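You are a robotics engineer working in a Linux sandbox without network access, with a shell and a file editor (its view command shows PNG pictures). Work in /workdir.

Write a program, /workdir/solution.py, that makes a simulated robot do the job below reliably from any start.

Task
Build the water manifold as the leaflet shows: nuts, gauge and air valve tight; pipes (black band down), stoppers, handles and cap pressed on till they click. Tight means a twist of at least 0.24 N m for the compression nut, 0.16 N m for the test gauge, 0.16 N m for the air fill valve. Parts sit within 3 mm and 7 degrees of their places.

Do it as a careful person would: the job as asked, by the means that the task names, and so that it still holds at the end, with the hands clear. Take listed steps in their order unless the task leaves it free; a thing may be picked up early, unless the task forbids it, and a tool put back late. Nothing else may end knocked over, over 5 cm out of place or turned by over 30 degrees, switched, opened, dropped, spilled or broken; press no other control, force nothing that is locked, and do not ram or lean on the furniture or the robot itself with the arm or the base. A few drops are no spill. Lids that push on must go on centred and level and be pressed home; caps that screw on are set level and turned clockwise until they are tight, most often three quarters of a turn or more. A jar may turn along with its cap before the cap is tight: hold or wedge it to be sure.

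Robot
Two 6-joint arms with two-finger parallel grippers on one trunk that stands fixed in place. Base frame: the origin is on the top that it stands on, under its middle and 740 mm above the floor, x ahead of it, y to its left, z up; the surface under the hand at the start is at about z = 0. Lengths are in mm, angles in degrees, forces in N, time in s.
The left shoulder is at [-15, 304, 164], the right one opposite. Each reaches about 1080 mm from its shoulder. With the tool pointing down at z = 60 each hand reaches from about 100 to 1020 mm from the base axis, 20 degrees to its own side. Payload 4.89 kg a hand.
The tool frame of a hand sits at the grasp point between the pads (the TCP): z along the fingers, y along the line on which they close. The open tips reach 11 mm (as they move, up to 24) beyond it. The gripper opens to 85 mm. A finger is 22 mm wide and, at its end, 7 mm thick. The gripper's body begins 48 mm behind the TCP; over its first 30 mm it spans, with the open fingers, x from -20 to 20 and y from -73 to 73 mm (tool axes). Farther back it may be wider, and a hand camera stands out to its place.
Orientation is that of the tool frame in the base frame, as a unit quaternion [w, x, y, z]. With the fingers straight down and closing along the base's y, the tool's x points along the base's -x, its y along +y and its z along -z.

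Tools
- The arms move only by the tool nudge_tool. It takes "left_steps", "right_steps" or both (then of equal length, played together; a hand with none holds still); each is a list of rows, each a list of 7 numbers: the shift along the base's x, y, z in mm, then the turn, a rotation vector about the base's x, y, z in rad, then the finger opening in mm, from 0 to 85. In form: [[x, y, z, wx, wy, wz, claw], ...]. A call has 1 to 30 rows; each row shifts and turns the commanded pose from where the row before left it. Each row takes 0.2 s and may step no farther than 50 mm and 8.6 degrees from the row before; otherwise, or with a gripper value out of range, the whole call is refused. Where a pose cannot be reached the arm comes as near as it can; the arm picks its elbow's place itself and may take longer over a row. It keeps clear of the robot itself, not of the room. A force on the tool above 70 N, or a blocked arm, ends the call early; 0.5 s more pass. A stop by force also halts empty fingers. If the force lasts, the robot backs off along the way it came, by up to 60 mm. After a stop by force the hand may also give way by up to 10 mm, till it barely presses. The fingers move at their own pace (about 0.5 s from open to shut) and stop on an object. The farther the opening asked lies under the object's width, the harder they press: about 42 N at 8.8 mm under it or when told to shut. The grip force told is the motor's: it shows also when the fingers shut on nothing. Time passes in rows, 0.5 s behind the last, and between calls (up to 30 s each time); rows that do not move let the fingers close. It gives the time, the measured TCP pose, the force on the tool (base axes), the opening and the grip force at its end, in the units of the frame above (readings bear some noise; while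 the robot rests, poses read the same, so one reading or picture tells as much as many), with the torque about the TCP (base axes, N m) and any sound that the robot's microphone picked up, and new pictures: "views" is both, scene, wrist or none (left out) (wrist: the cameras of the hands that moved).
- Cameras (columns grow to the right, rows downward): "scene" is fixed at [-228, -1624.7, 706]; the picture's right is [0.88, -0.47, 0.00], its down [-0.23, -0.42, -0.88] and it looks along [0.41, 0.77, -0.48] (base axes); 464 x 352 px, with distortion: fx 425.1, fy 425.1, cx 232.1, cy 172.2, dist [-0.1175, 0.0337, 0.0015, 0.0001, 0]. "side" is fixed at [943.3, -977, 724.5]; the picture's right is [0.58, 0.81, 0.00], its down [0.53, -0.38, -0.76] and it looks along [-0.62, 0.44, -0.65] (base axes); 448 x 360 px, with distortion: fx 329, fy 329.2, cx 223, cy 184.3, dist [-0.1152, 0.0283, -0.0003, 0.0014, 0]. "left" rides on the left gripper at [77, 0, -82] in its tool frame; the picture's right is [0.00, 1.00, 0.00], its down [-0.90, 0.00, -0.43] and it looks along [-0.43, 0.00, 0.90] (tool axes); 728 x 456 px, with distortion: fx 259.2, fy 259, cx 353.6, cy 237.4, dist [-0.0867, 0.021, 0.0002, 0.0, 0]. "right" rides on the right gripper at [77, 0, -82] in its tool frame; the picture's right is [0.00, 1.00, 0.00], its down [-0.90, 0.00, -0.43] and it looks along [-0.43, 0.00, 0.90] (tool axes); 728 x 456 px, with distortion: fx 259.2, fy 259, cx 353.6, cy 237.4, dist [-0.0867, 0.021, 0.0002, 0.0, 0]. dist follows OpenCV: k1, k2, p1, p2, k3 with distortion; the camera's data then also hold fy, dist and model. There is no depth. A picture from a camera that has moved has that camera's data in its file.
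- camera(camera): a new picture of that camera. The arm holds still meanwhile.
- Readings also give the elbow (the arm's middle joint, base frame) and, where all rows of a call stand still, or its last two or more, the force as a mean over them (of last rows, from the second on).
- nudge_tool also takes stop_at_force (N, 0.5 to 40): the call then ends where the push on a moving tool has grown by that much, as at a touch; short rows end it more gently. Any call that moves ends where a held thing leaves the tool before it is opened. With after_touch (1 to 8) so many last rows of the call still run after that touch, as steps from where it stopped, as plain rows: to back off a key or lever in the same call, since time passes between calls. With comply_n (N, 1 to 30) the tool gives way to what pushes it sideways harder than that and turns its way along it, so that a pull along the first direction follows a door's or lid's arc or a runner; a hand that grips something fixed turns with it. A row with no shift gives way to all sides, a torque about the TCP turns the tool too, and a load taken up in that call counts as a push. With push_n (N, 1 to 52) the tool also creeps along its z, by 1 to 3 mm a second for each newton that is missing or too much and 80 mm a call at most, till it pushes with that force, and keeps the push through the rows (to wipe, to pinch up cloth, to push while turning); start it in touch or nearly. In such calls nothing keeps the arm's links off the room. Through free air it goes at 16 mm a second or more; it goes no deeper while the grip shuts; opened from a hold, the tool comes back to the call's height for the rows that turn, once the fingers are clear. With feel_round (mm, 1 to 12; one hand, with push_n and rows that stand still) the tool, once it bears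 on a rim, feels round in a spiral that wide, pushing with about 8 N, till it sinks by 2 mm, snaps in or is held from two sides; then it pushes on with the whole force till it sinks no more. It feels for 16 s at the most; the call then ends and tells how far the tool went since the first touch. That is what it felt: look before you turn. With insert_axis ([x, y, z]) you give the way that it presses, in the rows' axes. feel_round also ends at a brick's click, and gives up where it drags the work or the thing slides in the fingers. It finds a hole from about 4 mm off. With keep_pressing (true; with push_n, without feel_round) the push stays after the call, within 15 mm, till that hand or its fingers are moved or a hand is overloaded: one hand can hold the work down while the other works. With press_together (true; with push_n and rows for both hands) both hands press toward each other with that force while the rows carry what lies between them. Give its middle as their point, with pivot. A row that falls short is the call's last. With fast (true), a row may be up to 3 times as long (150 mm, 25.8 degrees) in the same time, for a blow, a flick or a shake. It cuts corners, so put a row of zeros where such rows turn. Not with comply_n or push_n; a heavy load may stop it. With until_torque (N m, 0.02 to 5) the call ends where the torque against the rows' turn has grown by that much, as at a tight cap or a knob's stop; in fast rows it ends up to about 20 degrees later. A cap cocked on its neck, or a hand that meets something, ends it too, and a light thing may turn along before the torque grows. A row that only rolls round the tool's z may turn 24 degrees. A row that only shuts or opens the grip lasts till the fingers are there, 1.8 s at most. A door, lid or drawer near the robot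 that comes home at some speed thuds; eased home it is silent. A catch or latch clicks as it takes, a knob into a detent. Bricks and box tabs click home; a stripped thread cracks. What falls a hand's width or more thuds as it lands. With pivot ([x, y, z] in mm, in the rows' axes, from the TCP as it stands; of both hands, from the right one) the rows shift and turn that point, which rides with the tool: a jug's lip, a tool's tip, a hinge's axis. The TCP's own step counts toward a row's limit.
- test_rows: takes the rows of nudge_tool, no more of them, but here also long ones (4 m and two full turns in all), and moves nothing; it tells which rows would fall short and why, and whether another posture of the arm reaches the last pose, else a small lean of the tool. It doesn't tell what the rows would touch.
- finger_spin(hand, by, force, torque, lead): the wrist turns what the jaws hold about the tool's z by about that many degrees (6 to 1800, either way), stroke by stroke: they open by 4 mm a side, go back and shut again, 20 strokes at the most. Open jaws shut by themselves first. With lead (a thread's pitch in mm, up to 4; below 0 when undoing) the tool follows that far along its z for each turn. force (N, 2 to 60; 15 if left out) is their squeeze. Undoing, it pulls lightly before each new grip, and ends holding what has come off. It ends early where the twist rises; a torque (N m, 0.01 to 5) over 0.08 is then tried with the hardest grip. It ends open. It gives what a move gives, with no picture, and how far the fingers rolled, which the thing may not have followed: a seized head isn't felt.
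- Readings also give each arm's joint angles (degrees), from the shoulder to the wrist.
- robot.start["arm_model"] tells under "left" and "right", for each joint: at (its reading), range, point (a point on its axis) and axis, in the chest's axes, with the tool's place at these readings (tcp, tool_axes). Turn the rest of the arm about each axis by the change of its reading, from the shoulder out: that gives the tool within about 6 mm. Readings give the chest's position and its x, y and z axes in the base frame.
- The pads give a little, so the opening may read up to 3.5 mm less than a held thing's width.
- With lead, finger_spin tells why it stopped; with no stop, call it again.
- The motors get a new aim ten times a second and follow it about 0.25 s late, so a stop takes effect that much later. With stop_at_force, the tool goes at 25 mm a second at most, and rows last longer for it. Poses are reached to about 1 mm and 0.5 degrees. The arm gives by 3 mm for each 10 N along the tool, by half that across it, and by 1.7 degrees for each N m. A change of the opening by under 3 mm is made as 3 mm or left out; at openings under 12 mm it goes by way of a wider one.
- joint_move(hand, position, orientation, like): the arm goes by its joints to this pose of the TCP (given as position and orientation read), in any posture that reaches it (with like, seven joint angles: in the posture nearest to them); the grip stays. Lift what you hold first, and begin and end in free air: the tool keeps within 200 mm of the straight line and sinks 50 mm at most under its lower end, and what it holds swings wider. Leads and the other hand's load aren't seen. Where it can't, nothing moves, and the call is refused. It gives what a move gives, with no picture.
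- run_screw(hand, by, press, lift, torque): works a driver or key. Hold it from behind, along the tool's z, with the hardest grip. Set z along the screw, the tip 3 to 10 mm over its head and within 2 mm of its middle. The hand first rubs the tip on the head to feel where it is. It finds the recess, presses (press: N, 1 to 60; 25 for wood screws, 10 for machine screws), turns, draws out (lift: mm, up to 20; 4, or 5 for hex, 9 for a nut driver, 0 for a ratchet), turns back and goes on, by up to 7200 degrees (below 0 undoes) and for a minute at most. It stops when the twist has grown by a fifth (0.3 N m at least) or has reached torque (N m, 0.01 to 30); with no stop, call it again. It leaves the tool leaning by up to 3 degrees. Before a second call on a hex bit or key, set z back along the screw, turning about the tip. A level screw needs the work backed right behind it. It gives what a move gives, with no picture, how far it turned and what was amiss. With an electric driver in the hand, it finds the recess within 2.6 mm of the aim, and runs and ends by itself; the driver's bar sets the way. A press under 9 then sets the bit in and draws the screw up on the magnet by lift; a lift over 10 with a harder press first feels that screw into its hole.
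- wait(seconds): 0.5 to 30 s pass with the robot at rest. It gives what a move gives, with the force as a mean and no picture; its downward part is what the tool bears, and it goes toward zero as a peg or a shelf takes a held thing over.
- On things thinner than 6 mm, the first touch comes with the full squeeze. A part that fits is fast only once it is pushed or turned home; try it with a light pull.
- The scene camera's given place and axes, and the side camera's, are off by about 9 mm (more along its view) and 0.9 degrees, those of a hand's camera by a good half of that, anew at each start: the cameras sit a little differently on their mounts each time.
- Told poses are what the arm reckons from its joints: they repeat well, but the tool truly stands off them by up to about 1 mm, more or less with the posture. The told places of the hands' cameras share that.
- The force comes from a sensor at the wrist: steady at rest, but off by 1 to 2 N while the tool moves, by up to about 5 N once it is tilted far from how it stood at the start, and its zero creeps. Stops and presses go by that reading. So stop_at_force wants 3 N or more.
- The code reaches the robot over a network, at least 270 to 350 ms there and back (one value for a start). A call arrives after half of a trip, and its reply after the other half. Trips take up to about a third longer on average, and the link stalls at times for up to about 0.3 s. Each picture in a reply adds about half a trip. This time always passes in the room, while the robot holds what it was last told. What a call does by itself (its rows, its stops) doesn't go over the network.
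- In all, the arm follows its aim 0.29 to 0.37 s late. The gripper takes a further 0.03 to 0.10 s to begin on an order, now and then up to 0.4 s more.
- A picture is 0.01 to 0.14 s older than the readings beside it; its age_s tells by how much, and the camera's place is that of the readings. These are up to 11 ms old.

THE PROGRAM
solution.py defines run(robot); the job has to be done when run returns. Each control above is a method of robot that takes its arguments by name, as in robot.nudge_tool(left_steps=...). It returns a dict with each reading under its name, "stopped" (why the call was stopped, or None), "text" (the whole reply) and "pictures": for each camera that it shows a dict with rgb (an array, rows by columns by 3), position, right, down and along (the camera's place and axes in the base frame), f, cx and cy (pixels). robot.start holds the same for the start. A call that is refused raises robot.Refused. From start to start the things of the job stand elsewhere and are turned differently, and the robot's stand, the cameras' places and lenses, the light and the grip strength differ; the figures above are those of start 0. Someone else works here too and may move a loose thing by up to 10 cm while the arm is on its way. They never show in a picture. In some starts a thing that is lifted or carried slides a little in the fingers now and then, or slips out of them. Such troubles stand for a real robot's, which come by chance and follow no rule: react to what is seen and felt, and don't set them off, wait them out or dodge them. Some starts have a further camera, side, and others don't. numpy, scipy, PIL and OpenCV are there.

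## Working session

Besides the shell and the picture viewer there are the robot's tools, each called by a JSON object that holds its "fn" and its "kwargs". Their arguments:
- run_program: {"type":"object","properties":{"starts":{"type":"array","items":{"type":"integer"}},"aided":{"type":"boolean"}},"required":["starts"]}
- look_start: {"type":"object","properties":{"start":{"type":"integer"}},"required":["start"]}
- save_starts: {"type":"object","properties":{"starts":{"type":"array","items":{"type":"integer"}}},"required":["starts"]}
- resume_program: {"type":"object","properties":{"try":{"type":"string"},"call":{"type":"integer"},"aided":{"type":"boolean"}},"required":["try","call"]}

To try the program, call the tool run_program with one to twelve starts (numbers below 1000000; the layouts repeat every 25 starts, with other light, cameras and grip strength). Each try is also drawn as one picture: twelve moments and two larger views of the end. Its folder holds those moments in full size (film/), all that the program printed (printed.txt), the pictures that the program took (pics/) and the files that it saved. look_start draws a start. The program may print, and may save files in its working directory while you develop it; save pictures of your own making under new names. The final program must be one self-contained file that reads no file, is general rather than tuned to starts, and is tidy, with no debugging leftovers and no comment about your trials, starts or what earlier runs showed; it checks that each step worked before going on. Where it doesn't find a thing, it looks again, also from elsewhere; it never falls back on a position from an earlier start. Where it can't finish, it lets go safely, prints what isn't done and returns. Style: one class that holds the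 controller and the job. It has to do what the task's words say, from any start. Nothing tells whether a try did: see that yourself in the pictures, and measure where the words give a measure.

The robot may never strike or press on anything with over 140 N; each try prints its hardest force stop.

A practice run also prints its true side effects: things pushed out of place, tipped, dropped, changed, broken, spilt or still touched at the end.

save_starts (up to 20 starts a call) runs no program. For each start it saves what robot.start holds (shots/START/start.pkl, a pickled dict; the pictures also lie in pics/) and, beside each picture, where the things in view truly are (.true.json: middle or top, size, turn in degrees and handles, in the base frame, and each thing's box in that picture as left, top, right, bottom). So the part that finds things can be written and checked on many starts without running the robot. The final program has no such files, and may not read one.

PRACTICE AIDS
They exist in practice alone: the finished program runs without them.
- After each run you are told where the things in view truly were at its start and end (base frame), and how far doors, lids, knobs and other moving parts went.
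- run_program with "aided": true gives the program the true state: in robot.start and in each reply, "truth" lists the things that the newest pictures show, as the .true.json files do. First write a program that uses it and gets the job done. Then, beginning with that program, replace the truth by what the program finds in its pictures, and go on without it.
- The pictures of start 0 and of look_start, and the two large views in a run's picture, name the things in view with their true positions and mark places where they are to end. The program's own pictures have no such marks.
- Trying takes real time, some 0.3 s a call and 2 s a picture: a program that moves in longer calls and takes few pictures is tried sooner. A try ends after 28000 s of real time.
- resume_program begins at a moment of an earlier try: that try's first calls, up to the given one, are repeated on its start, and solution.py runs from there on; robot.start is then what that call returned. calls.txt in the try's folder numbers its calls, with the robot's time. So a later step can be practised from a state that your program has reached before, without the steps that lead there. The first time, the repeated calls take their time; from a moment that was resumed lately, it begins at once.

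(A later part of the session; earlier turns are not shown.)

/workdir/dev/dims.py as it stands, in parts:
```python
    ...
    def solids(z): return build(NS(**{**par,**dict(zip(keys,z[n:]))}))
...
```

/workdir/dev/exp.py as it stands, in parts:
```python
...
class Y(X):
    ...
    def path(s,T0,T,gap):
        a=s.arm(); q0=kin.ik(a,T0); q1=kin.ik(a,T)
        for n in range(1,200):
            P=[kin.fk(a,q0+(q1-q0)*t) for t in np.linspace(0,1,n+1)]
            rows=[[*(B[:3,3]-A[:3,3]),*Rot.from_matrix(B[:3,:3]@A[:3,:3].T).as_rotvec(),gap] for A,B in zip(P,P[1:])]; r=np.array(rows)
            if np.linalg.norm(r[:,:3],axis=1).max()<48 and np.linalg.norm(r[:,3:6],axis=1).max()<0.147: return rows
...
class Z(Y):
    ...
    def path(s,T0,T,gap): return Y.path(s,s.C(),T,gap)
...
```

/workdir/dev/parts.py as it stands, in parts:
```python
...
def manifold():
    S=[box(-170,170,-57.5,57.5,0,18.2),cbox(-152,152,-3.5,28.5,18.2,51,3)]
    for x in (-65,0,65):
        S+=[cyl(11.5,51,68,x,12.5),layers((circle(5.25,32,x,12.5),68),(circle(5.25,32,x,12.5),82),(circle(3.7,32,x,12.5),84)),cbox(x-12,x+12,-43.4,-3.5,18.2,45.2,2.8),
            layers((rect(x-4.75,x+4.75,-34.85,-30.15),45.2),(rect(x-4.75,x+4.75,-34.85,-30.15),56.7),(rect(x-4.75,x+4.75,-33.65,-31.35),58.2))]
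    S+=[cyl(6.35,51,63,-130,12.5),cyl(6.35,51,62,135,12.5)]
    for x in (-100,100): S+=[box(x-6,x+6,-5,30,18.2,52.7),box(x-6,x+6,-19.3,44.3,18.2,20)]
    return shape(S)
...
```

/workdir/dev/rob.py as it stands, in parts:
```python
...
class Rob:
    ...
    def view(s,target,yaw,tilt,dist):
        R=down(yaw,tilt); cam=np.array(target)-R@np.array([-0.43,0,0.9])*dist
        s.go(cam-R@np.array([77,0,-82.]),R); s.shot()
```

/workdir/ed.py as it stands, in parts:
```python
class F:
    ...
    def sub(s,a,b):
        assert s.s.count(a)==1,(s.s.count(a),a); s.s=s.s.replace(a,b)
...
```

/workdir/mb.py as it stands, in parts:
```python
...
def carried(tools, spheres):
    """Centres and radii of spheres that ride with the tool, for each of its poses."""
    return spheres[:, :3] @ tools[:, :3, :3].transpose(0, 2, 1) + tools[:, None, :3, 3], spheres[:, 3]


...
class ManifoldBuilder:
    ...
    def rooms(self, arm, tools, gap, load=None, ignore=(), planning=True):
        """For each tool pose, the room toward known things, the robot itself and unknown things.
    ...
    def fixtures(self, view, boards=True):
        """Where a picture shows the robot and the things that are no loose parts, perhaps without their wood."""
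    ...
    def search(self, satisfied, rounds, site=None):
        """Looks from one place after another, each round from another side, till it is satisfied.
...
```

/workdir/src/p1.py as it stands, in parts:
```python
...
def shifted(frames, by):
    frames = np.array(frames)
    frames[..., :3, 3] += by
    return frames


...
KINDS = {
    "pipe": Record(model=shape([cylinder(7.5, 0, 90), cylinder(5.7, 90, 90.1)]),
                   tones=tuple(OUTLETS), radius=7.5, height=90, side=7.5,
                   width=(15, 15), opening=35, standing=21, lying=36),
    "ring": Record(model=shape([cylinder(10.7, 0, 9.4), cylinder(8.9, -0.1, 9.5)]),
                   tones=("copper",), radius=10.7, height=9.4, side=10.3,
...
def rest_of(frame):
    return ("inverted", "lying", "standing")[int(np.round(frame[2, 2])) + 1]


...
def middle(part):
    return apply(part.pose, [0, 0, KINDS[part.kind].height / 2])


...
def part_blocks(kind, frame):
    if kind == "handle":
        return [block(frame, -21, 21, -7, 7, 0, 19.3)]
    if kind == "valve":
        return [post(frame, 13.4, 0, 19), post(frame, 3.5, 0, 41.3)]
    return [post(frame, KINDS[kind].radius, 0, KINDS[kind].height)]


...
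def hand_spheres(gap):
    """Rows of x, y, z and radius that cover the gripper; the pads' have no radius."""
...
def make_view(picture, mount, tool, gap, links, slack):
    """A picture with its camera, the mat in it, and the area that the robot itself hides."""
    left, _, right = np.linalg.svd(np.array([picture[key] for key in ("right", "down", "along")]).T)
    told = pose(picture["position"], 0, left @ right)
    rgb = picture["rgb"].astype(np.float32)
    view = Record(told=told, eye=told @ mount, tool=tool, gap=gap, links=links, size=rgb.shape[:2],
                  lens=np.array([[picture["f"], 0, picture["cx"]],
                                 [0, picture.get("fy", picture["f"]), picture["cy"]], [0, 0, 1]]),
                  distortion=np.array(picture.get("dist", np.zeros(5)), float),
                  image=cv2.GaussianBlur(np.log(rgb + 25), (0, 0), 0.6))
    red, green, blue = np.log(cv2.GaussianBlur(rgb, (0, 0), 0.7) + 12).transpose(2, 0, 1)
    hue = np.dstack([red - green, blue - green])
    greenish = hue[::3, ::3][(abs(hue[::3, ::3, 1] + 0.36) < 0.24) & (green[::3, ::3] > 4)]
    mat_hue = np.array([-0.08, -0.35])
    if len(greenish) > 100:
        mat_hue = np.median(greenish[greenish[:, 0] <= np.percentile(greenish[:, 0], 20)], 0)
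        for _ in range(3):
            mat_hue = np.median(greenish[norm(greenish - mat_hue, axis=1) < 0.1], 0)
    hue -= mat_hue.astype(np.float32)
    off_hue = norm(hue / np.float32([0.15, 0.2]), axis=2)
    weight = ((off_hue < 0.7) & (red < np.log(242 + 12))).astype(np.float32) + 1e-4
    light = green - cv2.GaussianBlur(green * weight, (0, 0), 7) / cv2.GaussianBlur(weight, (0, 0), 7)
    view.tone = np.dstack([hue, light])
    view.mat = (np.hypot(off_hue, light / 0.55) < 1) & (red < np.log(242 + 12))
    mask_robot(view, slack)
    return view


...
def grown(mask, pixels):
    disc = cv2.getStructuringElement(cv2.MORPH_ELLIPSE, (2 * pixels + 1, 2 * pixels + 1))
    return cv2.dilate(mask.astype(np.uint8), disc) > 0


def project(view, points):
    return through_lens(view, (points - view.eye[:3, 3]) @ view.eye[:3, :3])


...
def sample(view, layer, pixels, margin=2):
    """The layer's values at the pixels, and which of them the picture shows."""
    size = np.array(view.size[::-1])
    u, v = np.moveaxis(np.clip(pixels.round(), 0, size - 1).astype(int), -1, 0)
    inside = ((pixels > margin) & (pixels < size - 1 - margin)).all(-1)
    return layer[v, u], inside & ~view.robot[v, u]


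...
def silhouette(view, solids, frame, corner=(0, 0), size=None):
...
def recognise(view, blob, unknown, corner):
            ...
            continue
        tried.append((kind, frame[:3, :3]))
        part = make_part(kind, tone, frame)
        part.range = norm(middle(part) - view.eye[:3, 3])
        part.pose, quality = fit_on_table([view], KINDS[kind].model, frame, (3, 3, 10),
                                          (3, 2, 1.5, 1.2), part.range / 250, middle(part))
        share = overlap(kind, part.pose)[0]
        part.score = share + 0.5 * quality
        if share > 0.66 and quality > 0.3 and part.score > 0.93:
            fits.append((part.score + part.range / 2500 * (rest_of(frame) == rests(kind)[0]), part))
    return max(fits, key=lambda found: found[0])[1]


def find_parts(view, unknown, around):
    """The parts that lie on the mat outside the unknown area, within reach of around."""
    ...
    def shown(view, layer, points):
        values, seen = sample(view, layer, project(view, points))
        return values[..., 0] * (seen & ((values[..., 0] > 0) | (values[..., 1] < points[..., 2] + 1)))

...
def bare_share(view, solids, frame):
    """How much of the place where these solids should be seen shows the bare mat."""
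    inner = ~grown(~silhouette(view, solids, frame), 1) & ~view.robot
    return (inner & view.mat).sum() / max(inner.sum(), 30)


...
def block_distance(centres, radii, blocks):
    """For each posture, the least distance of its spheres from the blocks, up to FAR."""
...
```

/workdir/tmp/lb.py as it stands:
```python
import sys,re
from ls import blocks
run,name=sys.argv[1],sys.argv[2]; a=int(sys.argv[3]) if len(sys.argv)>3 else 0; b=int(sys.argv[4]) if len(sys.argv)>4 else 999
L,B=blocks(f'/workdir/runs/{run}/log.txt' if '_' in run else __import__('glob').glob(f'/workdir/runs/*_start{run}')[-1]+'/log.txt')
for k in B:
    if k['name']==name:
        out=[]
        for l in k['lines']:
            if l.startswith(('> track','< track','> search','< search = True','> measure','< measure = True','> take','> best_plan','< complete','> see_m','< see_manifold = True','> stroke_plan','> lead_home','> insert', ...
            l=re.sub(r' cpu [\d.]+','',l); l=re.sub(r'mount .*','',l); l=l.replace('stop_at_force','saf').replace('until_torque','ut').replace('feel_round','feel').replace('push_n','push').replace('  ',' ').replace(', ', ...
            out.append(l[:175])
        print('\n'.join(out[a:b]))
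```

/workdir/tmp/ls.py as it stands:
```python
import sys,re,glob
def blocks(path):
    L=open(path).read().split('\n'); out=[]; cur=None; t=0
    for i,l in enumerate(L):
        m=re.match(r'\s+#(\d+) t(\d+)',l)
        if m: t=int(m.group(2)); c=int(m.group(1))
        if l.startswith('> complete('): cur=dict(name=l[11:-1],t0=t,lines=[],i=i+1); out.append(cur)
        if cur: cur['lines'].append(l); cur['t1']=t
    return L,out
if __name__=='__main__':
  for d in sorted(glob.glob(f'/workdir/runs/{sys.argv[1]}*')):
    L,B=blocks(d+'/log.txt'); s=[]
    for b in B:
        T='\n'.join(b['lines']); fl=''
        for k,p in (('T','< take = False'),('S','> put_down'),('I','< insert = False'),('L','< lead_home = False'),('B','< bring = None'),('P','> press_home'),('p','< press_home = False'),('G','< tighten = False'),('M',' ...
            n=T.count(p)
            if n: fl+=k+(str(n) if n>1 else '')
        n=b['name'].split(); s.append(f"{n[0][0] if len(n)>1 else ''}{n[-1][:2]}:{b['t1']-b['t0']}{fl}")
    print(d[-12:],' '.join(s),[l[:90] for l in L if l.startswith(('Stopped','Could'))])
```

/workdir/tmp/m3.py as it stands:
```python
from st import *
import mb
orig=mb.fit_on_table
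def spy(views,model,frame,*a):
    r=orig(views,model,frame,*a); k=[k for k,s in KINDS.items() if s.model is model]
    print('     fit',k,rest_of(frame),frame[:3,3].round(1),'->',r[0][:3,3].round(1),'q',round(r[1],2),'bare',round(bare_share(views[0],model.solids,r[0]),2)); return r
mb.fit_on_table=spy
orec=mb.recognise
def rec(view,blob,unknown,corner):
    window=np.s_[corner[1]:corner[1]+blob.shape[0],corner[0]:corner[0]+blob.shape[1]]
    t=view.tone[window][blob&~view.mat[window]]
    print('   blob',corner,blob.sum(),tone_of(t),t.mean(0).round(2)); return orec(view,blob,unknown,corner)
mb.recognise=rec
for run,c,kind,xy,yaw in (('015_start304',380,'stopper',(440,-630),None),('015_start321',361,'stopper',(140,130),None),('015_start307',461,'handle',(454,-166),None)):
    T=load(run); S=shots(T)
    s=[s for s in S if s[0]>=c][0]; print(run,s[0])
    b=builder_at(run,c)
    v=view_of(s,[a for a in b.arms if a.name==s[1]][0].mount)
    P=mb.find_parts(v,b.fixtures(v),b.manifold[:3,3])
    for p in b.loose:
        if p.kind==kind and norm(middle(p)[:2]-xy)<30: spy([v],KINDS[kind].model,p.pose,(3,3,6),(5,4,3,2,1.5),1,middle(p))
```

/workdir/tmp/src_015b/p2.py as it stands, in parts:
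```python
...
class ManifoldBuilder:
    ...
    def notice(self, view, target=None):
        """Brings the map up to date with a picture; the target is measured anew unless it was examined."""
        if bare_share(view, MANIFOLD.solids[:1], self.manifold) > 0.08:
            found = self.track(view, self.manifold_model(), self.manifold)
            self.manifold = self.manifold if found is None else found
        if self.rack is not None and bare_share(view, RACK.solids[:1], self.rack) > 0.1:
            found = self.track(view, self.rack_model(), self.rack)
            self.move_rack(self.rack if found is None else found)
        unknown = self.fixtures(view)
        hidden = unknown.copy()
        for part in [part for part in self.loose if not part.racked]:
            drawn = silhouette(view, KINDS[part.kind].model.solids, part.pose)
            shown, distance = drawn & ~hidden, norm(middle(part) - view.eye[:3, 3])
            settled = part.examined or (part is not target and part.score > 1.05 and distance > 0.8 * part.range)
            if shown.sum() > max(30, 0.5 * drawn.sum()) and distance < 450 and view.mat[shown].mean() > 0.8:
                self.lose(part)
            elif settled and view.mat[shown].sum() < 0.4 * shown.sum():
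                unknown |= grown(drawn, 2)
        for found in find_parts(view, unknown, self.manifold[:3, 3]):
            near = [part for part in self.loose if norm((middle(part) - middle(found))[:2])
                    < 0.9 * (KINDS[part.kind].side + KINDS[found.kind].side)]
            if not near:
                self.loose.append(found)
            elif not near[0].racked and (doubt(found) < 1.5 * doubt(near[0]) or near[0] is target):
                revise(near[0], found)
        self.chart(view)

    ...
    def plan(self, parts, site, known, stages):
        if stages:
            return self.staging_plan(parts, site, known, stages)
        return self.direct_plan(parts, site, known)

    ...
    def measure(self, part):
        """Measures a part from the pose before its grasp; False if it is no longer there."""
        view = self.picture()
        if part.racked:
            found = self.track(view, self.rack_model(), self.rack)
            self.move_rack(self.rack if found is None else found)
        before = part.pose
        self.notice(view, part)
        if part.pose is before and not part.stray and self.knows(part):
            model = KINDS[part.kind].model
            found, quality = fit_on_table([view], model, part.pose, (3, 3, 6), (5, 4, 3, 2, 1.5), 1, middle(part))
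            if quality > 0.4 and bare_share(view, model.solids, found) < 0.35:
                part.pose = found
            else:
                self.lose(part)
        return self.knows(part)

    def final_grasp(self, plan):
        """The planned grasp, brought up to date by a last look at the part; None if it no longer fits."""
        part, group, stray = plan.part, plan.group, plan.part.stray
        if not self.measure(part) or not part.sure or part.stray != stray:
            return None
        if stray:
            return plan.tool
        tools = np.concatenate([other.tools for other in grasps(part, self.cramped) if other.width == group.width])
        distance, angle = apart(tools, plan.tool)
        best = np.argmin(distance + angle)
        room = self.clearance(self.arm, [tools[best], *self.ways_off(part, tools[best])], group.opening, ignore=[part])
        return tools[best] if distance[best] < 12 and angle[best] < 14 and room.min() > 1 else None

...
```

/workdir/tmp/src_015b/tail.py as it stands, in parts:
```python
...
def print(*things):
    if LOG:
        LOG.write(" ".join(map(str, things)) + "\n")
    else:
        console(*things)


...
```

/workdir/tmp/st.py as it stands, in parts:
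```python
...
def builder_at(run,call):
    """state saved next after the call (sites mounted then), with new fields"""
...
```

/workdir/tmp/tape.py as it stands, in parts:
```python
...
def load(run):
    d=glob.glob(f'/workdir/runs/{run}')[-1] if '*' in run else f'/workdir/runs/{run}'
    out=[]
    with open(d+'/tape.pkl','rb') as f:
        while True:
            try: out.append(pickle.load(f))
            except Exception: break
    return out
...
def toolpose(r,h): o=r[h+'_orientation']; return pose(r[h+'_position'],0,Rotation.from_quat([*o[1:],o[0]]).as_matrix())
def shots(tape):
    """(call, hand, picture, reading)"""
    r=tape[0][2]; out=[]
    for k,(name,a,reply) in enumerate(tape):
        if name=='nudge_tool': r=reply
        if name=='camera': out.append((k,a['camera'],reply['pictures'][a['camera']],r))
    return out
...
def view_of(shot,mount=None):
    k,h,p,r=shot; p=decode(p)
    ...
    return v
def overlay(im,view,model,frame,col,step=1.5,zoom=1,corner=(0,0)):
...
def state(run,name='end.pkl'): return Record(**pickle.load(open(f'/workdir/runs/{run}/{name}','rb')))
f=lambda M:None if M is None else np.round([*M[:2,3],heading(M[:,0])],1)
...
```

View /workdir/tmp/a.png

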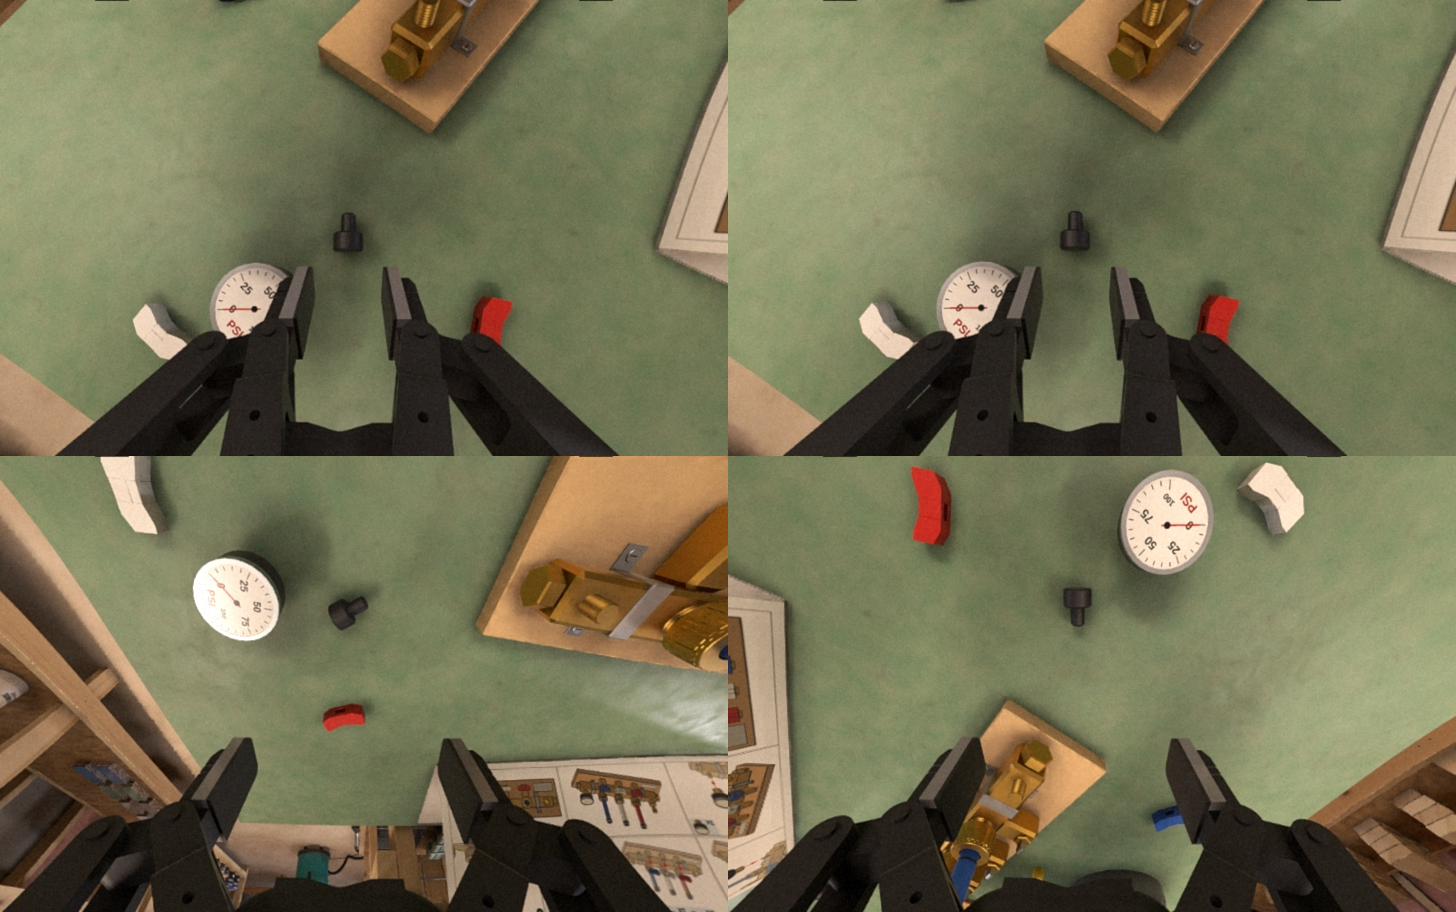

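```bash
cd /workdir/tmp; cat > m6.py <<'E'
from st import *
run='015_start304'; T=load(run); S=shots(T); ims=[]
b=builder_at(run,357)
for p in b.loose: print(p.kind,p.tone,rest_of(p.pose),middle(p).round(1),round(p.score,2),round(p.range))
for c in (363,365):
    s=[s for s in S if s[0]>=c][0]
    v=view_of(s,[a for a in b.arms if a.name==s[1]][0].mount)
    for p in find_parts(v,b.fixtures(v),b.manifold[:3,3]): print('  found',p.kind,p.tone,rest_of(p.pose),middle(p).round(1),round(p.score,2))
    if c==363: G=[p for p in find_parts(v,b.fixtures(v),b.manifold[:3,3]) if p.kind=='gauge']
tool=toolpose(T[359][2],'right'); tl=shifted(tool,tool[:3,2]*3.5)
for t in (tool,tl):
    C,R=carried(t[None],hand_spheres(34))
    print('lowest',(C[0,:,2]-R).min(),'gauge',block_distance(C,R,part_blocks('gauge',G[0].pose)), b.rooms(b.arms[0],t[None],34))
E
OMP_NUM_THREADS=1 python3 m6.py
```

```text
stopper black lying [ 178.3 -364.2   10.1] 1.14 284
cap brass standing [ 195.1 -424.5    7.1] 1.38 251
stopper black lying [ 369.5 -101.    10.1] 1.14 270
valve brass lying [ 428.4 -243.1   11.7] 1.37 389
handle red lying [ 441.4 -773.3    7. ] 1.22 168
stopper black lying [ 465.7 -180.    10.1] 1.15 347
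handle blue lying [ 111.6 -614.9    7. ] 1.17 182
handle white lying [ 246.5 -893.9    7. ] 1.2 169
  found stopper black lying [ 322.9 -765.1   10.1] 1.17
  found handle red lying [ 440.3 -773.4    7. ] 1.24
  found handle white lying [ 246.6 -893.3    7. ] 1.16
  found handle red lying [ 440.6 -773.7    7. ] 1.24
  found gauge white standing [ 303.6 -834.    21.7] 1.36
  found stopper black lying [ 323.1 -765.6   10.1] 1.18Traceback (most recent call last):
  File "/workdir/tmp/m6.py", line 13, in <module>
    print('lowest',(C[0,:,2]-R).min(),'gauge',block_distance(C,R,part_blocks('gauge',G[0].pose)), b.rooms(b.arms[0],t[None],34))
                                                                                     ~^^^
IndexError: list index out of range
```

```bash
cd /workdir/tmp; grep -n -i "gauge" ../runs/015_start304/log.txt | head; cat > m7.py <<'E'
from st import *
for d in sorted(glob.glob('/workdir/runs/015_*')):
    run=os.path.basename(d)
    ks=sorted(int(re.search(r'state_(\d+)',p).group(1)) for p in glob.glob(f'{d}/state_*.pkl'))
    out=[]
    for name in ['survey.pkl']+[f'state_{k}.pkl' for k in ks]:
        st=state(run,name)
        need=Counter(s.kind for s in st.sites if not s.part); have=Counter(p.kind for p in st.loose)
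        diff=''.join(f'{k[:2]}{have[k]-need[k]:+d}' for k in KINDS if have[k]!=need[k])
        out.append(diff or '.')
    print(run[-3:],' '.join(out))
E
OMP_NUM_THREADS=1 python3 m7.py
```

```text
51:     white gauge standing [ 303.6 -833.3] dir -1 r348 s1.29
1076:Stopped: the white stopper could not be made fast. Not done: white stopper, red stopper, blue stopper, white handle, red handle, blue handle, valve, cap, gauge.
1080:     white gauge standing [ 303.6 -834. ] dir -2 r193 s1.36 UNSURE
300 . . . . . . . . . . . . . . . . . . .
302 . . . . . . . . . . . . . . . . . . .
303 . . . . . . . . . . . . . . . . . . .
304 . . . . ga-1 ga-1 ga-1 ga-1 ga-1 ga-1
307 . . . . . . . . . . . . . . .
308 . . . . . . . . . . . . . . . . . . .
313 . . . . . . . . . . . . . . . . . . .
315 . . . . . . . . . . . . . . . . . . .
317 st-1 st-1 st-1 st-1 st-1 st-1 st-1 st-1 st-1 st-1 st-1 st-1 . . . . . . .
321 . . . . . . . . . . . .
323 . . . . . ri-1 . . . . . . . . . . . . .
324 . . . . . . . . . . . . . . . . . . .
```

```bash
cd /workdir/tmp; cat > m8.py <<'E'
from st import *
ims=[]
for run,n,kind in (('015_start304',3,'gauge'),('015_start323',4,'ring')):
    d='/workdir/runs/'+run
    ks=sorted(int(re.search(r'state_(\d+)',p).group(1)) for p in glob.glob(f'{d}/state_*.pkl'))
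    k0,k1=ks[n-1],ks[n]; b=builder_at(run,k0); after=builder_at(run,k1)
    gone=[p for p in b.loose if p.kind==kind and not any(norm(middle(p)-middle(q))<10 for q in after.loose)]
    print(run,k0,k1,[(p.kind,middle(p).round()) for p in gone])
    for s in shots(load(run)):
        if k0<=s[0]<=k1:
            v=view_of(s,[a for a in b.arms if a.name==s[1]][0].mount); H=b.fixtures(v)
            for p in gone:
                drawn=silhouette(v,KINDS[p.kind].model.solids,p.pose); shown=drawn&~H
                if shown.sum()>20:
                    print('  ',s[0],middle(p).round(),drawn.sum(),shown.sum(),round(v.mat[shown].mean(),2),round(norm(middle(p)-v.eye[:3,3])))
                    if v.mat[shown].mean()>0.5:
                        m=v.bgr.copy(); m[v.mat]=(0,200,0); im=v.bgr.copy(); overlay(im,v,KINDS[p.kind].model,p.pose,(255,255,0)); ims.append(np.hstack([im,m]))
cv2.imwrite('a.png',np.vstack(ims[:3]))
E
OMP_NUM_THREADS=1 python3 m8.py; sed -n 1,70p ../runs/015_start317/log.txt | cut -c1-150 | grep -v "#"; python3 lb.py 317 "blue stopper" 0 30
```

```text
015_start304 85 113 [('gauge', array([ 304., -833.,   22.]))]
   87 [ 304. -833.   22.] 1151 1151 0.93 167
   93 [ 304. -833.   22.] 1038 1038 1.0 168
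   95 [ 304. -833.   22.] 1721 1721 0.2 337
   97 [ 304. -833.   22.] 4896 4896 0.18 248
   101 [ 304. -833.   22.] 5277 4465 0.15 225
015_start323 78 91 [('ring', array([ 269., -509.,    5.])), ('ring', array([ 446., -481.,    5.]))]
   80 [ 269. -509.    5.] 35 35 1.0 216
   80 [ 446. -481.    5.] 837 837 0.37 185
> survey()
> park()
< park = None cpu 0.0
> overview()
< overview = 2 items cpu 1.6
> calibrate()
< calibrate = 4 items cpu 3.0
  manifold [277.3 -89.5 0.0 yaw -89.8] mount [-3.97 -2.88 -1.51] [-0.28 -0.32 -0.01]
> search(fn, 1)
< search = False cpu 2.9
< survey = None cpu 11.3
manifold [277.3 -89.5 0.0 yaw -89.8] rack [300.8 242.5 0.0 yaw 86.6] easel [510.0 -80.0 0.0 yaw 1.5]
     brass cap standing [392.9 344.5] dir 1 r404 s1.25
     white gauge standing [ 409.6 -295.1] dir 1 r361 s1.17
     red handle lying [ 117.7 -274.7] dir -121 r411 s1.17
     white handle lying [ 422.6 -478.4] dir 63 r382 s1.22
     blue handle lying [ 224.5 -502.4] dir -110 r378 s1.17
     brass nut standing [ 136.7 -155.8] dir -0 r285 s1.40
     brass nut standing [ 208.8 -418.7] dir 3 r340 s1.37
     brass nut standing [ 323.8 -426.1] dir 0 r358 s1.34
     white pipe standing [297.8 192.6] dir 0 r300 s1.30
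     red pipe standing [300.8 242.5] dir 0 r300 s1.30
     blue pipe standing [303.8 292.4] dir 0 r300 s1.30
     copper ring standing [ 295.4 -333. ] dir 0 r389 s1.19
     copper ring standing [ 356.9 -525. ] dir -0 r379 s1.09
     copper ring standing [ 455.  -126.2] dir 1 r327 s1.17
     black stopper lying [361.3 -77.7] dir 57 r296 s1.14
     black stopper lying [391.9 290.4] dir -146 r382 s1.08
     brass valve lying [476.3 253.3] dir 20 r372 s1.23
> complete(white pipe)
  #369 t924 r 7r g85 [405.4 -63.3 254.2] y-240 t0 85.2 F [-0.8 0.4 -0.8] Tz -0.01
  #370 picture
  #371 t928 r 7r g85 [115.5 -63.8 254.5] y-240 t0 85.2 F [0.0 -0.3 -0.7] Tz 0.01
  #372 picture
> examine(blue stopper [492. -30. 12.])
  #373 t932 r 15r g85 [509.3 -30.5 136.5] y0 t-15 85.2 F [-0.4 -0.3 -1.2] Tz -0.02
  #374 picture
  #375 t938 r 16r g85 [483.1 -15.7 136.4] y-240 t-15 85.2 F [-0.6 0.3 -0.3] Tz -0.04
  #376 picture
  #377 t945 r 30r g85 [482.7 -44.2 135.6] y-112 t-14 85.2 F [-0.1 0.2 -1.1] Tz 0.0
  #378 t946 r 1r g85 [483.2 -45.5 136.7] y-120 t-15 85.2 F [-0.2 -0.1 -1.0] Tz -0.01
  #379 picture
< examine = False
  #380 t956 r 30r g85 [405.3 136.6 254.7] y-240 t0 85.2 F [-0.2 -0.5 -0.9] Tz 0.0
  #381 picture
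> examine(blue stopper [224. 341. 12.])
  #382 t961 r 15r g85 [261.7 340.8 203.1] y-0 t0 85.2 F [-0.2 0.0 -0.8] Tz -0.02
  #383 picture
  #384 t966 r 16r g85 [232.2 327.0 137.3] y-240 t-30 85.2 F [-1.6 -0.1 -0.3] Tz -0.1
  #385 picture
  #386 t971 r 15r g85 [233.9 346.1 206.0] y-150 t-15 85.2 F [-0.3 0.2 -1.0] Tz 0.01
  #387 picture
< examine = True
 examined black stopper lying [222.8 337.9] dir -95 r100 s0.95 EX
< best_plan = None
< best_plan = plan right direct=False cost=9.1 w=(20 21.5) black stopper lying [222.8 337.9] dir -95 r100 s0.95 EX tool [222.9 338.8 26.7] y85 t2 rest [119.7 128.7 10.1 y50.0]
  #388 t981 r 17r g28 [223.4 340.2 87.0] y86 t2 27.6 F [-0.2 0.2 -1.3] Tz -0.01
  #389 picture
 measured black stopper lying [222.9 338.7] dir -94 r100 s0.95 EX
  #390 t983 r 1r g28 [223.6 339.9 76.8] y86 t2 27.6 F [-0.5 0.1 -0.8] Tz 0.0
```

View /workdir/tmp/a.png

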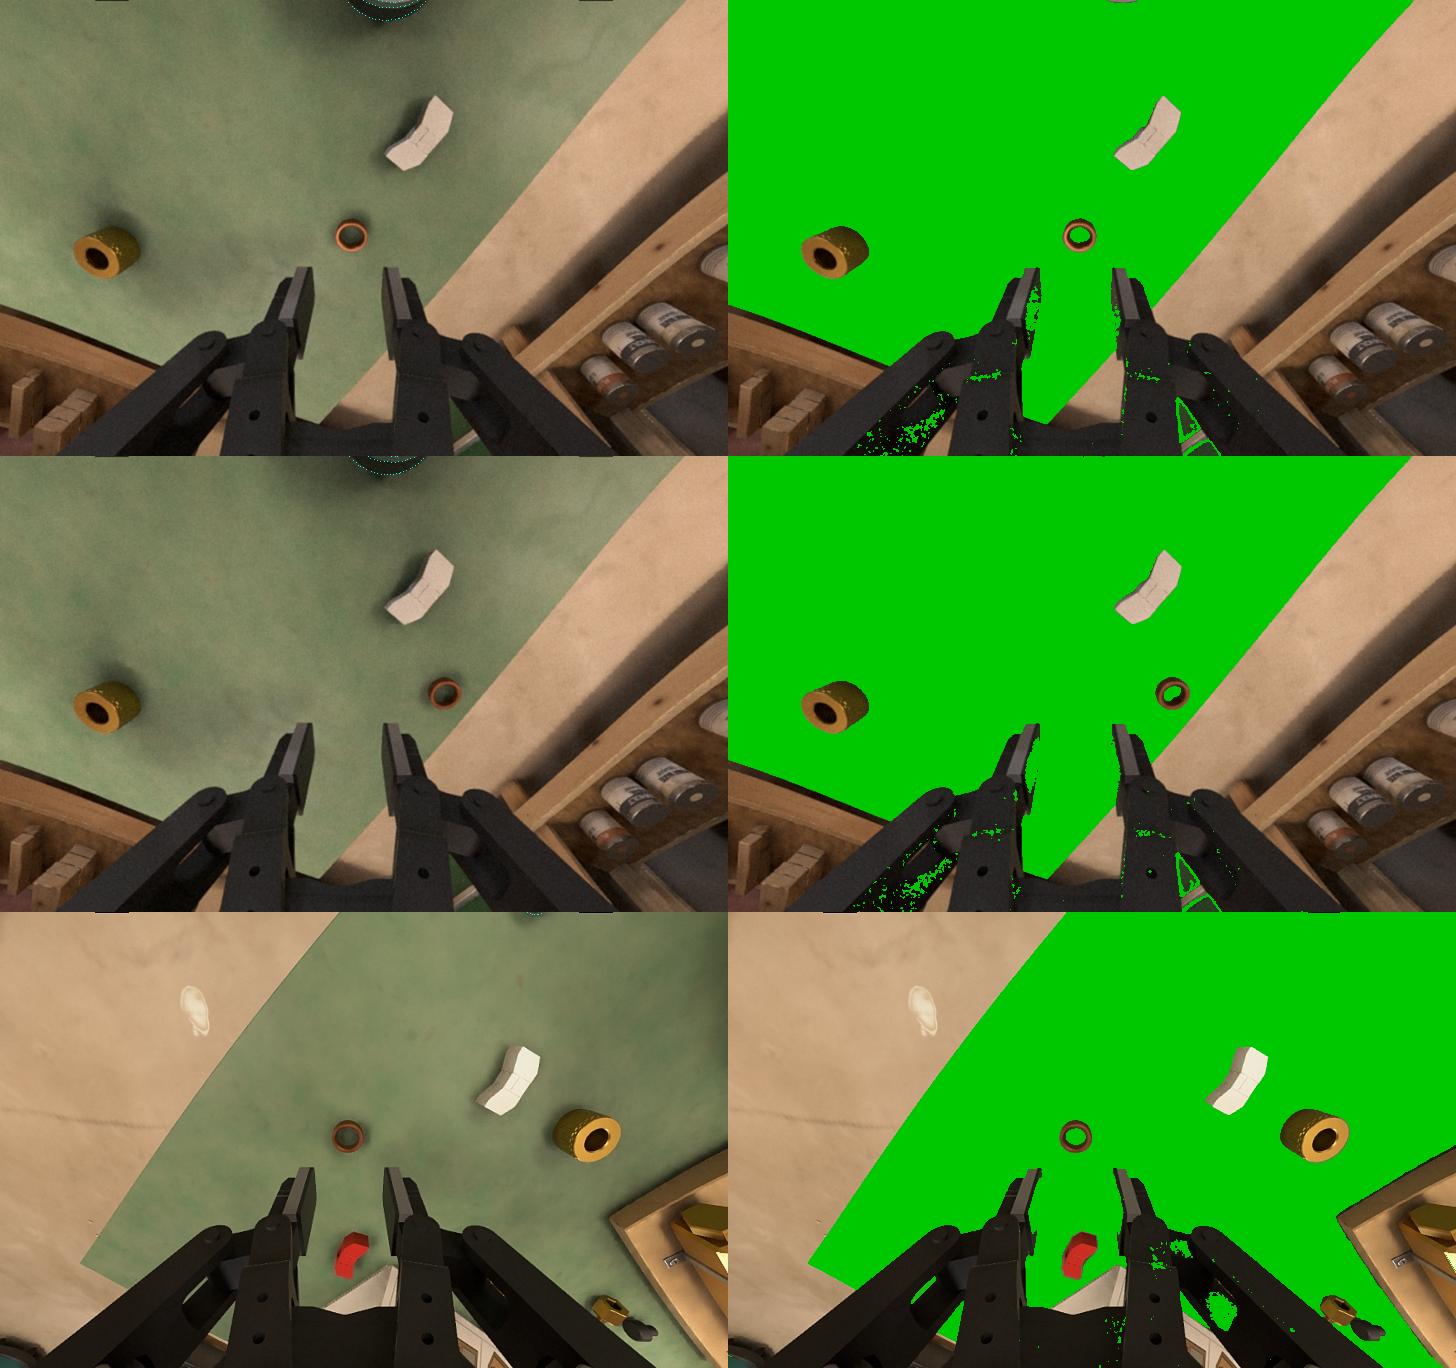

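```bash
cd /workdir/tmp; cat > m9.py <<'E'
from st import *
from scipy.ndimage import binary_erosion
A=[];B=[];ims=[]
for d in sorted(glob.glob('/workdir/runs/015_*')):
    run=os.path.basename(d); S=shots(load(run)); b=builder_at(run,20); a_=[];b_=[]
    for s in S:
        if not 20<s[0]<250: continue
        b=builder_at(run,s[0])
        arm=[a for a in b.arms if a.name==s[1]][0]
        if not arm.calibrated: continue
        v=view_of(s,arm.mount); H=grown(b.fixtures(v),3)
        g=np.log(cv2.GaussianBlur(v.bgr[...,1].astype(np.float32),(0,0),0.7)+12)
        w=(v.mat&~v.robot)
        if w.sum()<5000: continue
        rel=g-np.median(g[w])
        black=np.zeros(v.size,bool); anyp=black.copy()
        for p in b.loose:
            m=silhouette(v,KINDS[p.kind].model.solids,p.pose); anyp|=m
            if p.kind=='stopper' and not p.racked: black|=binary_erosion(m,iterations=2)
            if p.kind=='gauge': black|=binary_erosion(silhouette(v,KINDS[p.kind].model.solids[1:3],p.pose),iterations=2)
        table=np.zeros(v.size,bool)
        from scipy.ndimage import label
        L,n=label(v.mat&~H); big=np.bincount(L.ravel())>4000; big[0]=False
        a_.append(rel[black&v.mat&~H]); b_.append(rel[big[L]&~grown(anyp,2)][::7])
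    a_,b_=np.concatenate(a_),np.concatenate(b_)
    print(run[-3:],len(a_),'black as mat',np.percentile(a_,[5,25,50,75,95]).round(2) if len(a_) else '', 'mat',np.percentile(b_,[0.01,0.1,1,5]).round(2),flush=True)
E
OMP_NUM_THREADS=1 python3 m9.py
```

```text
300 7357 black as mat [-1.43 -1.26 -0.49 -0.37 -0.21] mat [-1.03 -0.73 -0.56 -0.34]
302 6692 black as mat [-1.38 -1.08 -0.58 -0.43 -0.33] mat [-1.36 -0.91 -0.54 -0.3 ]
303 6698 black as mat [-1.32 -1.22 -0.73 -0.39 -0.13] mat [-1.3  -1.09 -0.65 -0.35]
304 4268 black as mat [-1.52 -1.19 -0.82 -0.46 -0.31] mat [-1.28 -0.9  -0.6  -0.31]
307 3318 black as mat [-1.22 -0.95 -0.52 -0.28 -0.13] mat [-1.2  -0.91 -0.63 -0.37]
308 6551 black as mat [-1.36 -1.2  -0.79 -0.48 -0.34] mat [-1.25 -0.99 -0.67 -0.38]
313 5376 black as mat [-1.47 -1.32 -0.87 -0.5  -0.32] mat [-1.41 -1.09 -0.55 -0.33]
315 6402 black as mat [-1.34 -1.19 -0.82 -0.42 -0.33] mat [-1.03 -0.73 -0.53 -0.33]
317 7706 black as mat [-1.5  -1.25 -0.83 -0.5  -0.31] mat [-1.16 -0.87 -0.53 -0.3 ]
321 2035 black as mat [-1.17 -0.86 -0.65 -0.44 -0.28] mat [-1.29 -0.97 -0.57 -0.33]
323 1926 black as mat [-1.11 -0.88 -0.6  -0.38 -0.18] mat [-1.15 -1.01 -0.71 -0.4 ]
324 3900 black as mat [-1.37 -1.07 -0.63 -0.42 -0.25] mat [-0.92 -0.69 -0.46 -0.28]
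```

```bash
cd /workdir/tmp; cat > m10.py <<'E'
from st import *
from scipy.ndimage import binary_erosion,label
def mats(v):
    rgb=v.bgr[...,::-1].astype(np.float32)
    red,green,blue=np.log(cv2.GaussianBlur(rgb,(0,0),0.7)+12).transpose(2,0,1)
    off=norm(v.tone[...,:2]/np.float32([0.15,0.2]),axis=2); ok=red<np.log(254)
    base=((off<0.7)&ok).astype(np.float32)
    def m(w,s=7):
        w=w+1e-4; light=green-cv2.GaussianBlur(green*w,(0,0),s)/cv2.GaussianBlur(w,(0,0),s)
        return (np.hypot(off,light/0.55)<1)&ok
    med=np.median(green[base>0])
    out={'v1':m(base)}
    out['it2']=m(base*out['v1']); out['it3']=m(base*out['it2'])
    for k in (1.5,3): out[f'k{k}']=m(base*np.exp(k*np.minimum(green-med,0)))
    out['cut.8']=m(base*(green>med-0.8)); out['cut.6']=m(base*(green>med-0.6));out['cut1']=m(base*(green>med-1.0))
    out['s12']=m(base,12)
    return out
R={}
for d in sorted(glob.glob('/workdir/runs/015_*')):
    run=os.path.basename(d); S=shots(load(run))
    for s in S[::2]:
        if not 8<s[0]<400: continue
        b=builder_at(run,s[0]); arm=[a for a in b.arms if a.name==s[1]][0]
        if not arm.calibrated: continue
        v=view_of(s,arm.mount); H=grown(b.fixtures(v),3); M=None
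        for p in b.loose:
            if p.racked or norm(middle(p)-v.eye[:3,3])>450 or not sample(v,v.mat,project(v,middle(p)),40)[1]: continue
            m=silhouette(v,KINDS[p.kind].model.solids,p.pose); G=grown(m,10)
            if (G&H).any() or v.mat[m].mean()>0.7: continue
            M=M or mats(v)
            for k,mat in M.items():
                blob=binary_fill_holes(~mat&G); R.setdefault(p.kind,{}).setdefault(k,[]).append(((blob&m).sum()/(blob|m).sum(),mat[m].mean()))
for kind,r in R.items():
    print(kind,len(r['v1']))
    for k,x in r.items():
        x=np.array(x); print('   ',k.ljust(6),'iou',np.percentile(x[:,0],[1,5,25,50]).round(2),'bare',np.percentile(x[:,1],[50,95,99]).round(2))
E
OMP_NUM_THREADS=1 python3 m10.py
```

```text
nut 148
    v1     iou [0.75 0.89 0.92 0.95] bare [0.03 0.13 0.2 ]
    it2    iou [0.77 0.89 0.92 0.95] bare [0.03 0.13 0.2 ]
    it3    iou [0.77 0.89 0.92 0.95] bare [0.03 0.13 0.2 ]
    k1.5   iou [0.74 0.89 0.92 0.95] bare [0.03 0.13 0.21]
    k3     iou [0.73 0.88 0.93 0.94] bare [0.03 0.13 0.22]
    cut.8  iou [0.75 0.88 0.92 0.95] bare [0.02 0.13 0.2 ]
    cut.6  iou [0.75 0.87 0.92 0.94] bare [0.02 0.11 0.2 ]
    cut1   iou [0.75 0.89 0.92 0.95] bare [0.03 0.13 0.2 ]
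    s12    iou [0.83 0.89 0.93 0.94] bare [0.03 0.1  0.14]
handle 149
    v1     iou [0.59 0.78 0.84 0.88] bare [0.02 0.18 0.22]
    it2    iou [0.59 0.78 0.84 0.88] bare [0.02 0.18 0.21]
    it3    iou [0.59 0.78 0.84 0.88] bare [0.02 0.18 0.21]
    k1.5   iou [0.6  0.78 0.85 0.88] bare [0.02 0.18 0.21]
    k3     iou [0.6  0.78 0.84 0.88] bare [0.02 0.18 0.21]
    cut.8  iou [0.59 0.78 0.84 0.88] bare [0.02 0.18 0.21]
    cut.6  iou [0.59 0.78 0.84 0.88] bare [0.02 0.18 0.21]
    cut1   iou [0.59 0.78 0.84 0.88] bare [0.02 0.18 0.21]
    s12    iou [0.6  0.78 0.84 0.88] bare [0.02 0.18 0.2 ]
cap 93
    v1     iou [0.24 0.56 0.82 0.86] bare [0.01 0.12 0.43]
    it2    iou [0.23 0.56 0.82 0.86] bare [0.01 0.12 0.43]
    it3    iou [0.23 0.56 0.82 0.86] bare [0.01 0.12 0.43]
    k1.5   iou [0.22 0.56 0.82 0.86] bare [0.01 0.12 0.43]
    k3     iou [0.22 0.56 0.83 0.86] bare [0.01 0.13 0.43]
    cut.8  iou [0.22 0.56 0.82 0.86] bare [0.01 0.13 0.43]
    cut.6  iou [0.22 0.56 0.82 0.86] bare [0.01 0.13 0.43]
    cut1   iou [0.22 0.56 0.82 0.86] bare [0.01 0.12 0.43]
    s12    iou [0.22 0.57 0.83 0.86] bare [0.   0.12 0.42]
stopper 177
    v1     iou [0.54 0.67 0.75 0.78] bare [0.21 0.32 0.37]
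    it2    iou [0.55 0.7  0.77 0.81] bare [0.18 0.28 0.33]
    it3    iou [0.55 0.69 0.76 0.81] bare [0.17 0.28 0.33]
    k1.5   iou [0.55 0.69 0.76 0.81] bare [0.17 0.26 0.32]
    k3     iou [0.55 0.7  0.77 0.82] bare [0.15 0.24 0.31]
    cut.8  iou [0.55 0.68 0.76 0.8 ] bare [0.17 0.27 0.33]
    cut.6  iou [0.55 0.69 0.76 0.81] bare [0.16 0.26 0.31]
    cut1   iou [0.54 0.68 0.76 0.8 ] bare [0.18 0.28 0.34]
    s12    iou [0.54 0.69 0.77 0.81] bare [0.17 0.25 0.31]
gauge 57
    v1     iou [0.69 0.72 0.81 0.85] bare [0.14 0.28 0.29]
    it2    iou [0.7  0.73 0.83 0.86] bare [0.13 0.27 0.28]
    it3    iou [0.7  0.74 0.84 0.86] bare [0.13 0.26 0.28]
    k1.5   iou [0.75 0.78 0.84 0.87] bare [0.12 0.21 0.24]
    k3     iou [0.78 0.79 0.85 0.88] bare [0.11 0.18 0.21]
    cut.8  iou [0.78 0.79 0.85 0.88] bare [0.11 0.19 0.21]
    cut.6  iou [0.78 0.79 0.85 0.87] bare [0.11 0.18 0.21]
    cut1   iou [0.77 0.78 0.84 0.87] bare [0.12 0.2  0.22]
    s12    iou [0.75 0.78 0.84 0.87] bare [0.12 0.21 0.23]
ring 92
    v1     iou [0.57 0.8  0.87 0.9 ] bare [0.12 0.35 0.4 ]
    it2    iou [0.57 0.8  0.87 0.9 ] bare [0.11 0.35 0.4 ]
    it3    iou [0.57 0.8  0.87 0.9 ] bare [0.11 0.35 0.4 ]
    k1.5   iou [0.57 0.8  0.87 0.9 ] bare [0.1  0.34 0.39]
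    k3     iou [0.57 0.79 0.87 0.9 ] bare [0.07 0.33 0.37]
    cut.8  iou [0.57 0.79 0.87 0.9 ] bare [0.1  0.34 0.4 ]
    cut.6  iou [0.57 0.79 0.87 0.9 ] bare [0.07 0.32 0.38]
    cut1   iou [0.57 0.8  0.87 0.9 ] bare [0.11 0.35 0.4 ]
    s12    iou [0.57 0.8  0.87 0.9 ] bare [0.06 0.32 0.37]
valve 83
    v1     iou [0.8  0.83 0.85 0.88] bare [0.04 0.09 0.1 ]
    it2    iou [0.8  0.83 0.85 0.88] bare [0.04 0.09 0.1 ]
    it3    iou [0.8  0.83 0.85 0.88] bare [0.04 0.09 0.1 ]
    k1.5   iou [0.8  0.83 0.85 0.87] bare [0.04 0.09 0.1 ]
    k3     iou [0.78 0.8  0.84 0.87] bare [0.04 0.09 0.1 ]
    cut.8  iou [0.78 0.8  0.85 0.88] bare [0.04 0.09 0.1 ]
    cut.6  iou [0.78 0.8  0.85 0.87] bare [0.04 0.09 0.1 ]
    cut1   iou [0.79 0.81 0.85 0.88] bare [0.04 0.09 0.1 ]
    s12    iou [0.79 0.8  0.84 0.87] bare [0.04 0.09 0.1 ]
```

```bash
cd /workdir; cat > /tmp/e.py <<'E'
from ed import F
with F('p1.py') as f:
    f.sub('''    weight = ((off_hue < 0.7) & (red < np.log(242 + 12))).astype(np.float32) + 1e-4
    light =''','''    unclipped, usual = red < np.log(242 + 12), np.median(green[off_hue <= max(0.7, off_hue.min())])
    weight = ((off_hue < 0.7) & unclipped) * np.exp(2.5 * np.minimum(green - usual, 0)) + 1e-5
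    light =''')
    f.sub('view.mat = (np.hypot(off_hue, light / 0.55) < 1) & (red < np.log(242 + 12))','view.mat = (np.hypot(off_hue, light / 0.55) < 1) & unclipped')
    f.sub('if share > 0.66 and quality > 0.3 and part.score > 0.93:','if share > 0.66 and quality > 0.2 and part.score > 0.93:')
    f.sub('''    inner = ~grown(~silhouette(view, solids, frame), 1) & ~view.robot
    return (inner & view.mat).sum() / max(inner.sum(), 30)''','''    drawn = silhouette(view, solids, frame)
    inner = ~grown(~drawn, 1) & ~view.robot
    return (inner & ~binary_fill_holes(grown(drawn, 2) & ~view.mat)).sum() / max(inner.sum(), 30)''')
with F('p2.py') as f:
    f.sub('''            if shown.sum() > max(30, 0.5 * drawn.sum()) and distance < 450 and view.mat[shown].mean() > 0.8:
''','''            plain = distance < 450 and sample(view, view.mat, project(view, middle(part)), 12)[1]
            if plain and shown.sum() > max(30, 0.5 * drawn.sum()) and view.mat[shown].mean() > 0.8:
''')
    f.sub('''            if quality > 0.4 and bare_share(view, model.solids, found) < 0.35:
''','''            if bare_share(view, model.solids, found) < min(0.35, 1.4 * quality - 0.2):
''')
    f.sub('''        if not self.measure(part) or not part.sure or part.stray != stray:
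            return None
''','''        if not self.measure(part) or not part.sure or part.stray != stray:
            self.arm.shunned.append(plan.tool)
            return None
''')
E
python3 /tmp/e.py; ./mk.sh full; cd tmp; OMP_NUM_THREADS=1 python3 m3.py; cat > m11.py <<'E'
from st import *
run='015_start304'
for s in shots(load(run)):
    if s[0] in (95,97,101,357,363,365,367):
        b=builder_at(run,s[0]); t=time.process_time(); v=view_of(s,[a for a in b.arms if a.name==s[1]][0].mount); t1=time.process_time()
        print(s[0],v.tone.dtype,[(p.kind,middle(p)[:2].round().tolist(),round(p.score,2)) for p in find_parts(v,b.fixtures(v),b.manifold[:3,3]) if p.kind=='gauge'],round(t1-t,2),round(time.process_time()-t1,2))
E
OMP_NUM_THREADS=1 python3 m11.py
```

```text
built full
015_start304 380
   blob [318 192] 874 black [ 0.08  0.07 -0.96]
     fit ['stopper'] lying [ 433.5 -639.9   10.1] -> [ 432.5 -641.3   10.1] q 0.84 bare 0.04
     fit ['stopper'] lying [ 453.1 -606.    10.1] -> [ 453.1 -605.8   10.1] q 0.54 bare 0.07
015_start321 361
   blob [333 197] 800 black [ 0.08  0.09 -0.98]
     fit ['stopper'] lying [129.  138.8  10.1] -> [127.  138.7  10.1] q 0.76 bare 0.03
     fit ['stopper'] lying [156.7 111.2  10.1] -> [158.2 111.9  10.1] q 0.44 bare 0.06
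015_start307 461
   blob [313 104] 1537 brass [ 0.27 -0.35 -0.34]
     fit ['valve'] lying [ 442.3 -106.1   11.7] -> [ 440.8 -106.4   11.7] q 0.67 bare 0.01
     fit ['nut'] lying [ 421.3 -116.4   15.7] -> [ 421.9 -117.3   15.7] q 0.21 bare 0.23
     fit ['nut'] lying [ 436.6 -101.1   15.7] -> [ 437.4 -101.4   15.7] q 0.25 bare 0.24
   blob [301 198] 1809 blue [-0.04  0.52 -0.06]
     fit ['handle'] lying [ 449.5 -158.2    7. ] -> [ 449.2 -158.1    7. ] q 0.28 bare 0.0
     fit ['handle'] inverted [ 454.3 -166.6   19.3] -> [ 454.3 -166.1   19.3] q 0.19 bare 0.01
     fit ['handle'] inverted [ 454.3 -166.6   19.3] -> [ 454.3 -166.1   19.3] q 0.19 bare 0.01
     fit ['handle'] lying [ 458.6 -173.8    7. ] -> [ 458.9 -174.4    7. ] q 0.12 bare 0.06
     fit ['handle'] standing [ 454.1 -166.5    0. ] -> [ 454.4 -166.1    0. ] q 0.18 bare 0.02
     fit ['handle'] lying [ 449.2 -158.1    7. ] -> [ 448.2 -158.4    7. ] q 0.26 bare 0.0
95 float32 [] 0.08 0.49
97 float32 [] 0.06 0.59
101 float32 [] 0.05 0.24
357 float32 [] 0.05 0.09
363 float32 [('gauge', [305.0, -835.0], np.float64(0.97))] 0.05 0.37
365 float32 [('gauge', [304.0, -834.0], np.float64(1.36))] 0.05 0.4
367 float32 [] 0.05 0.38
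```

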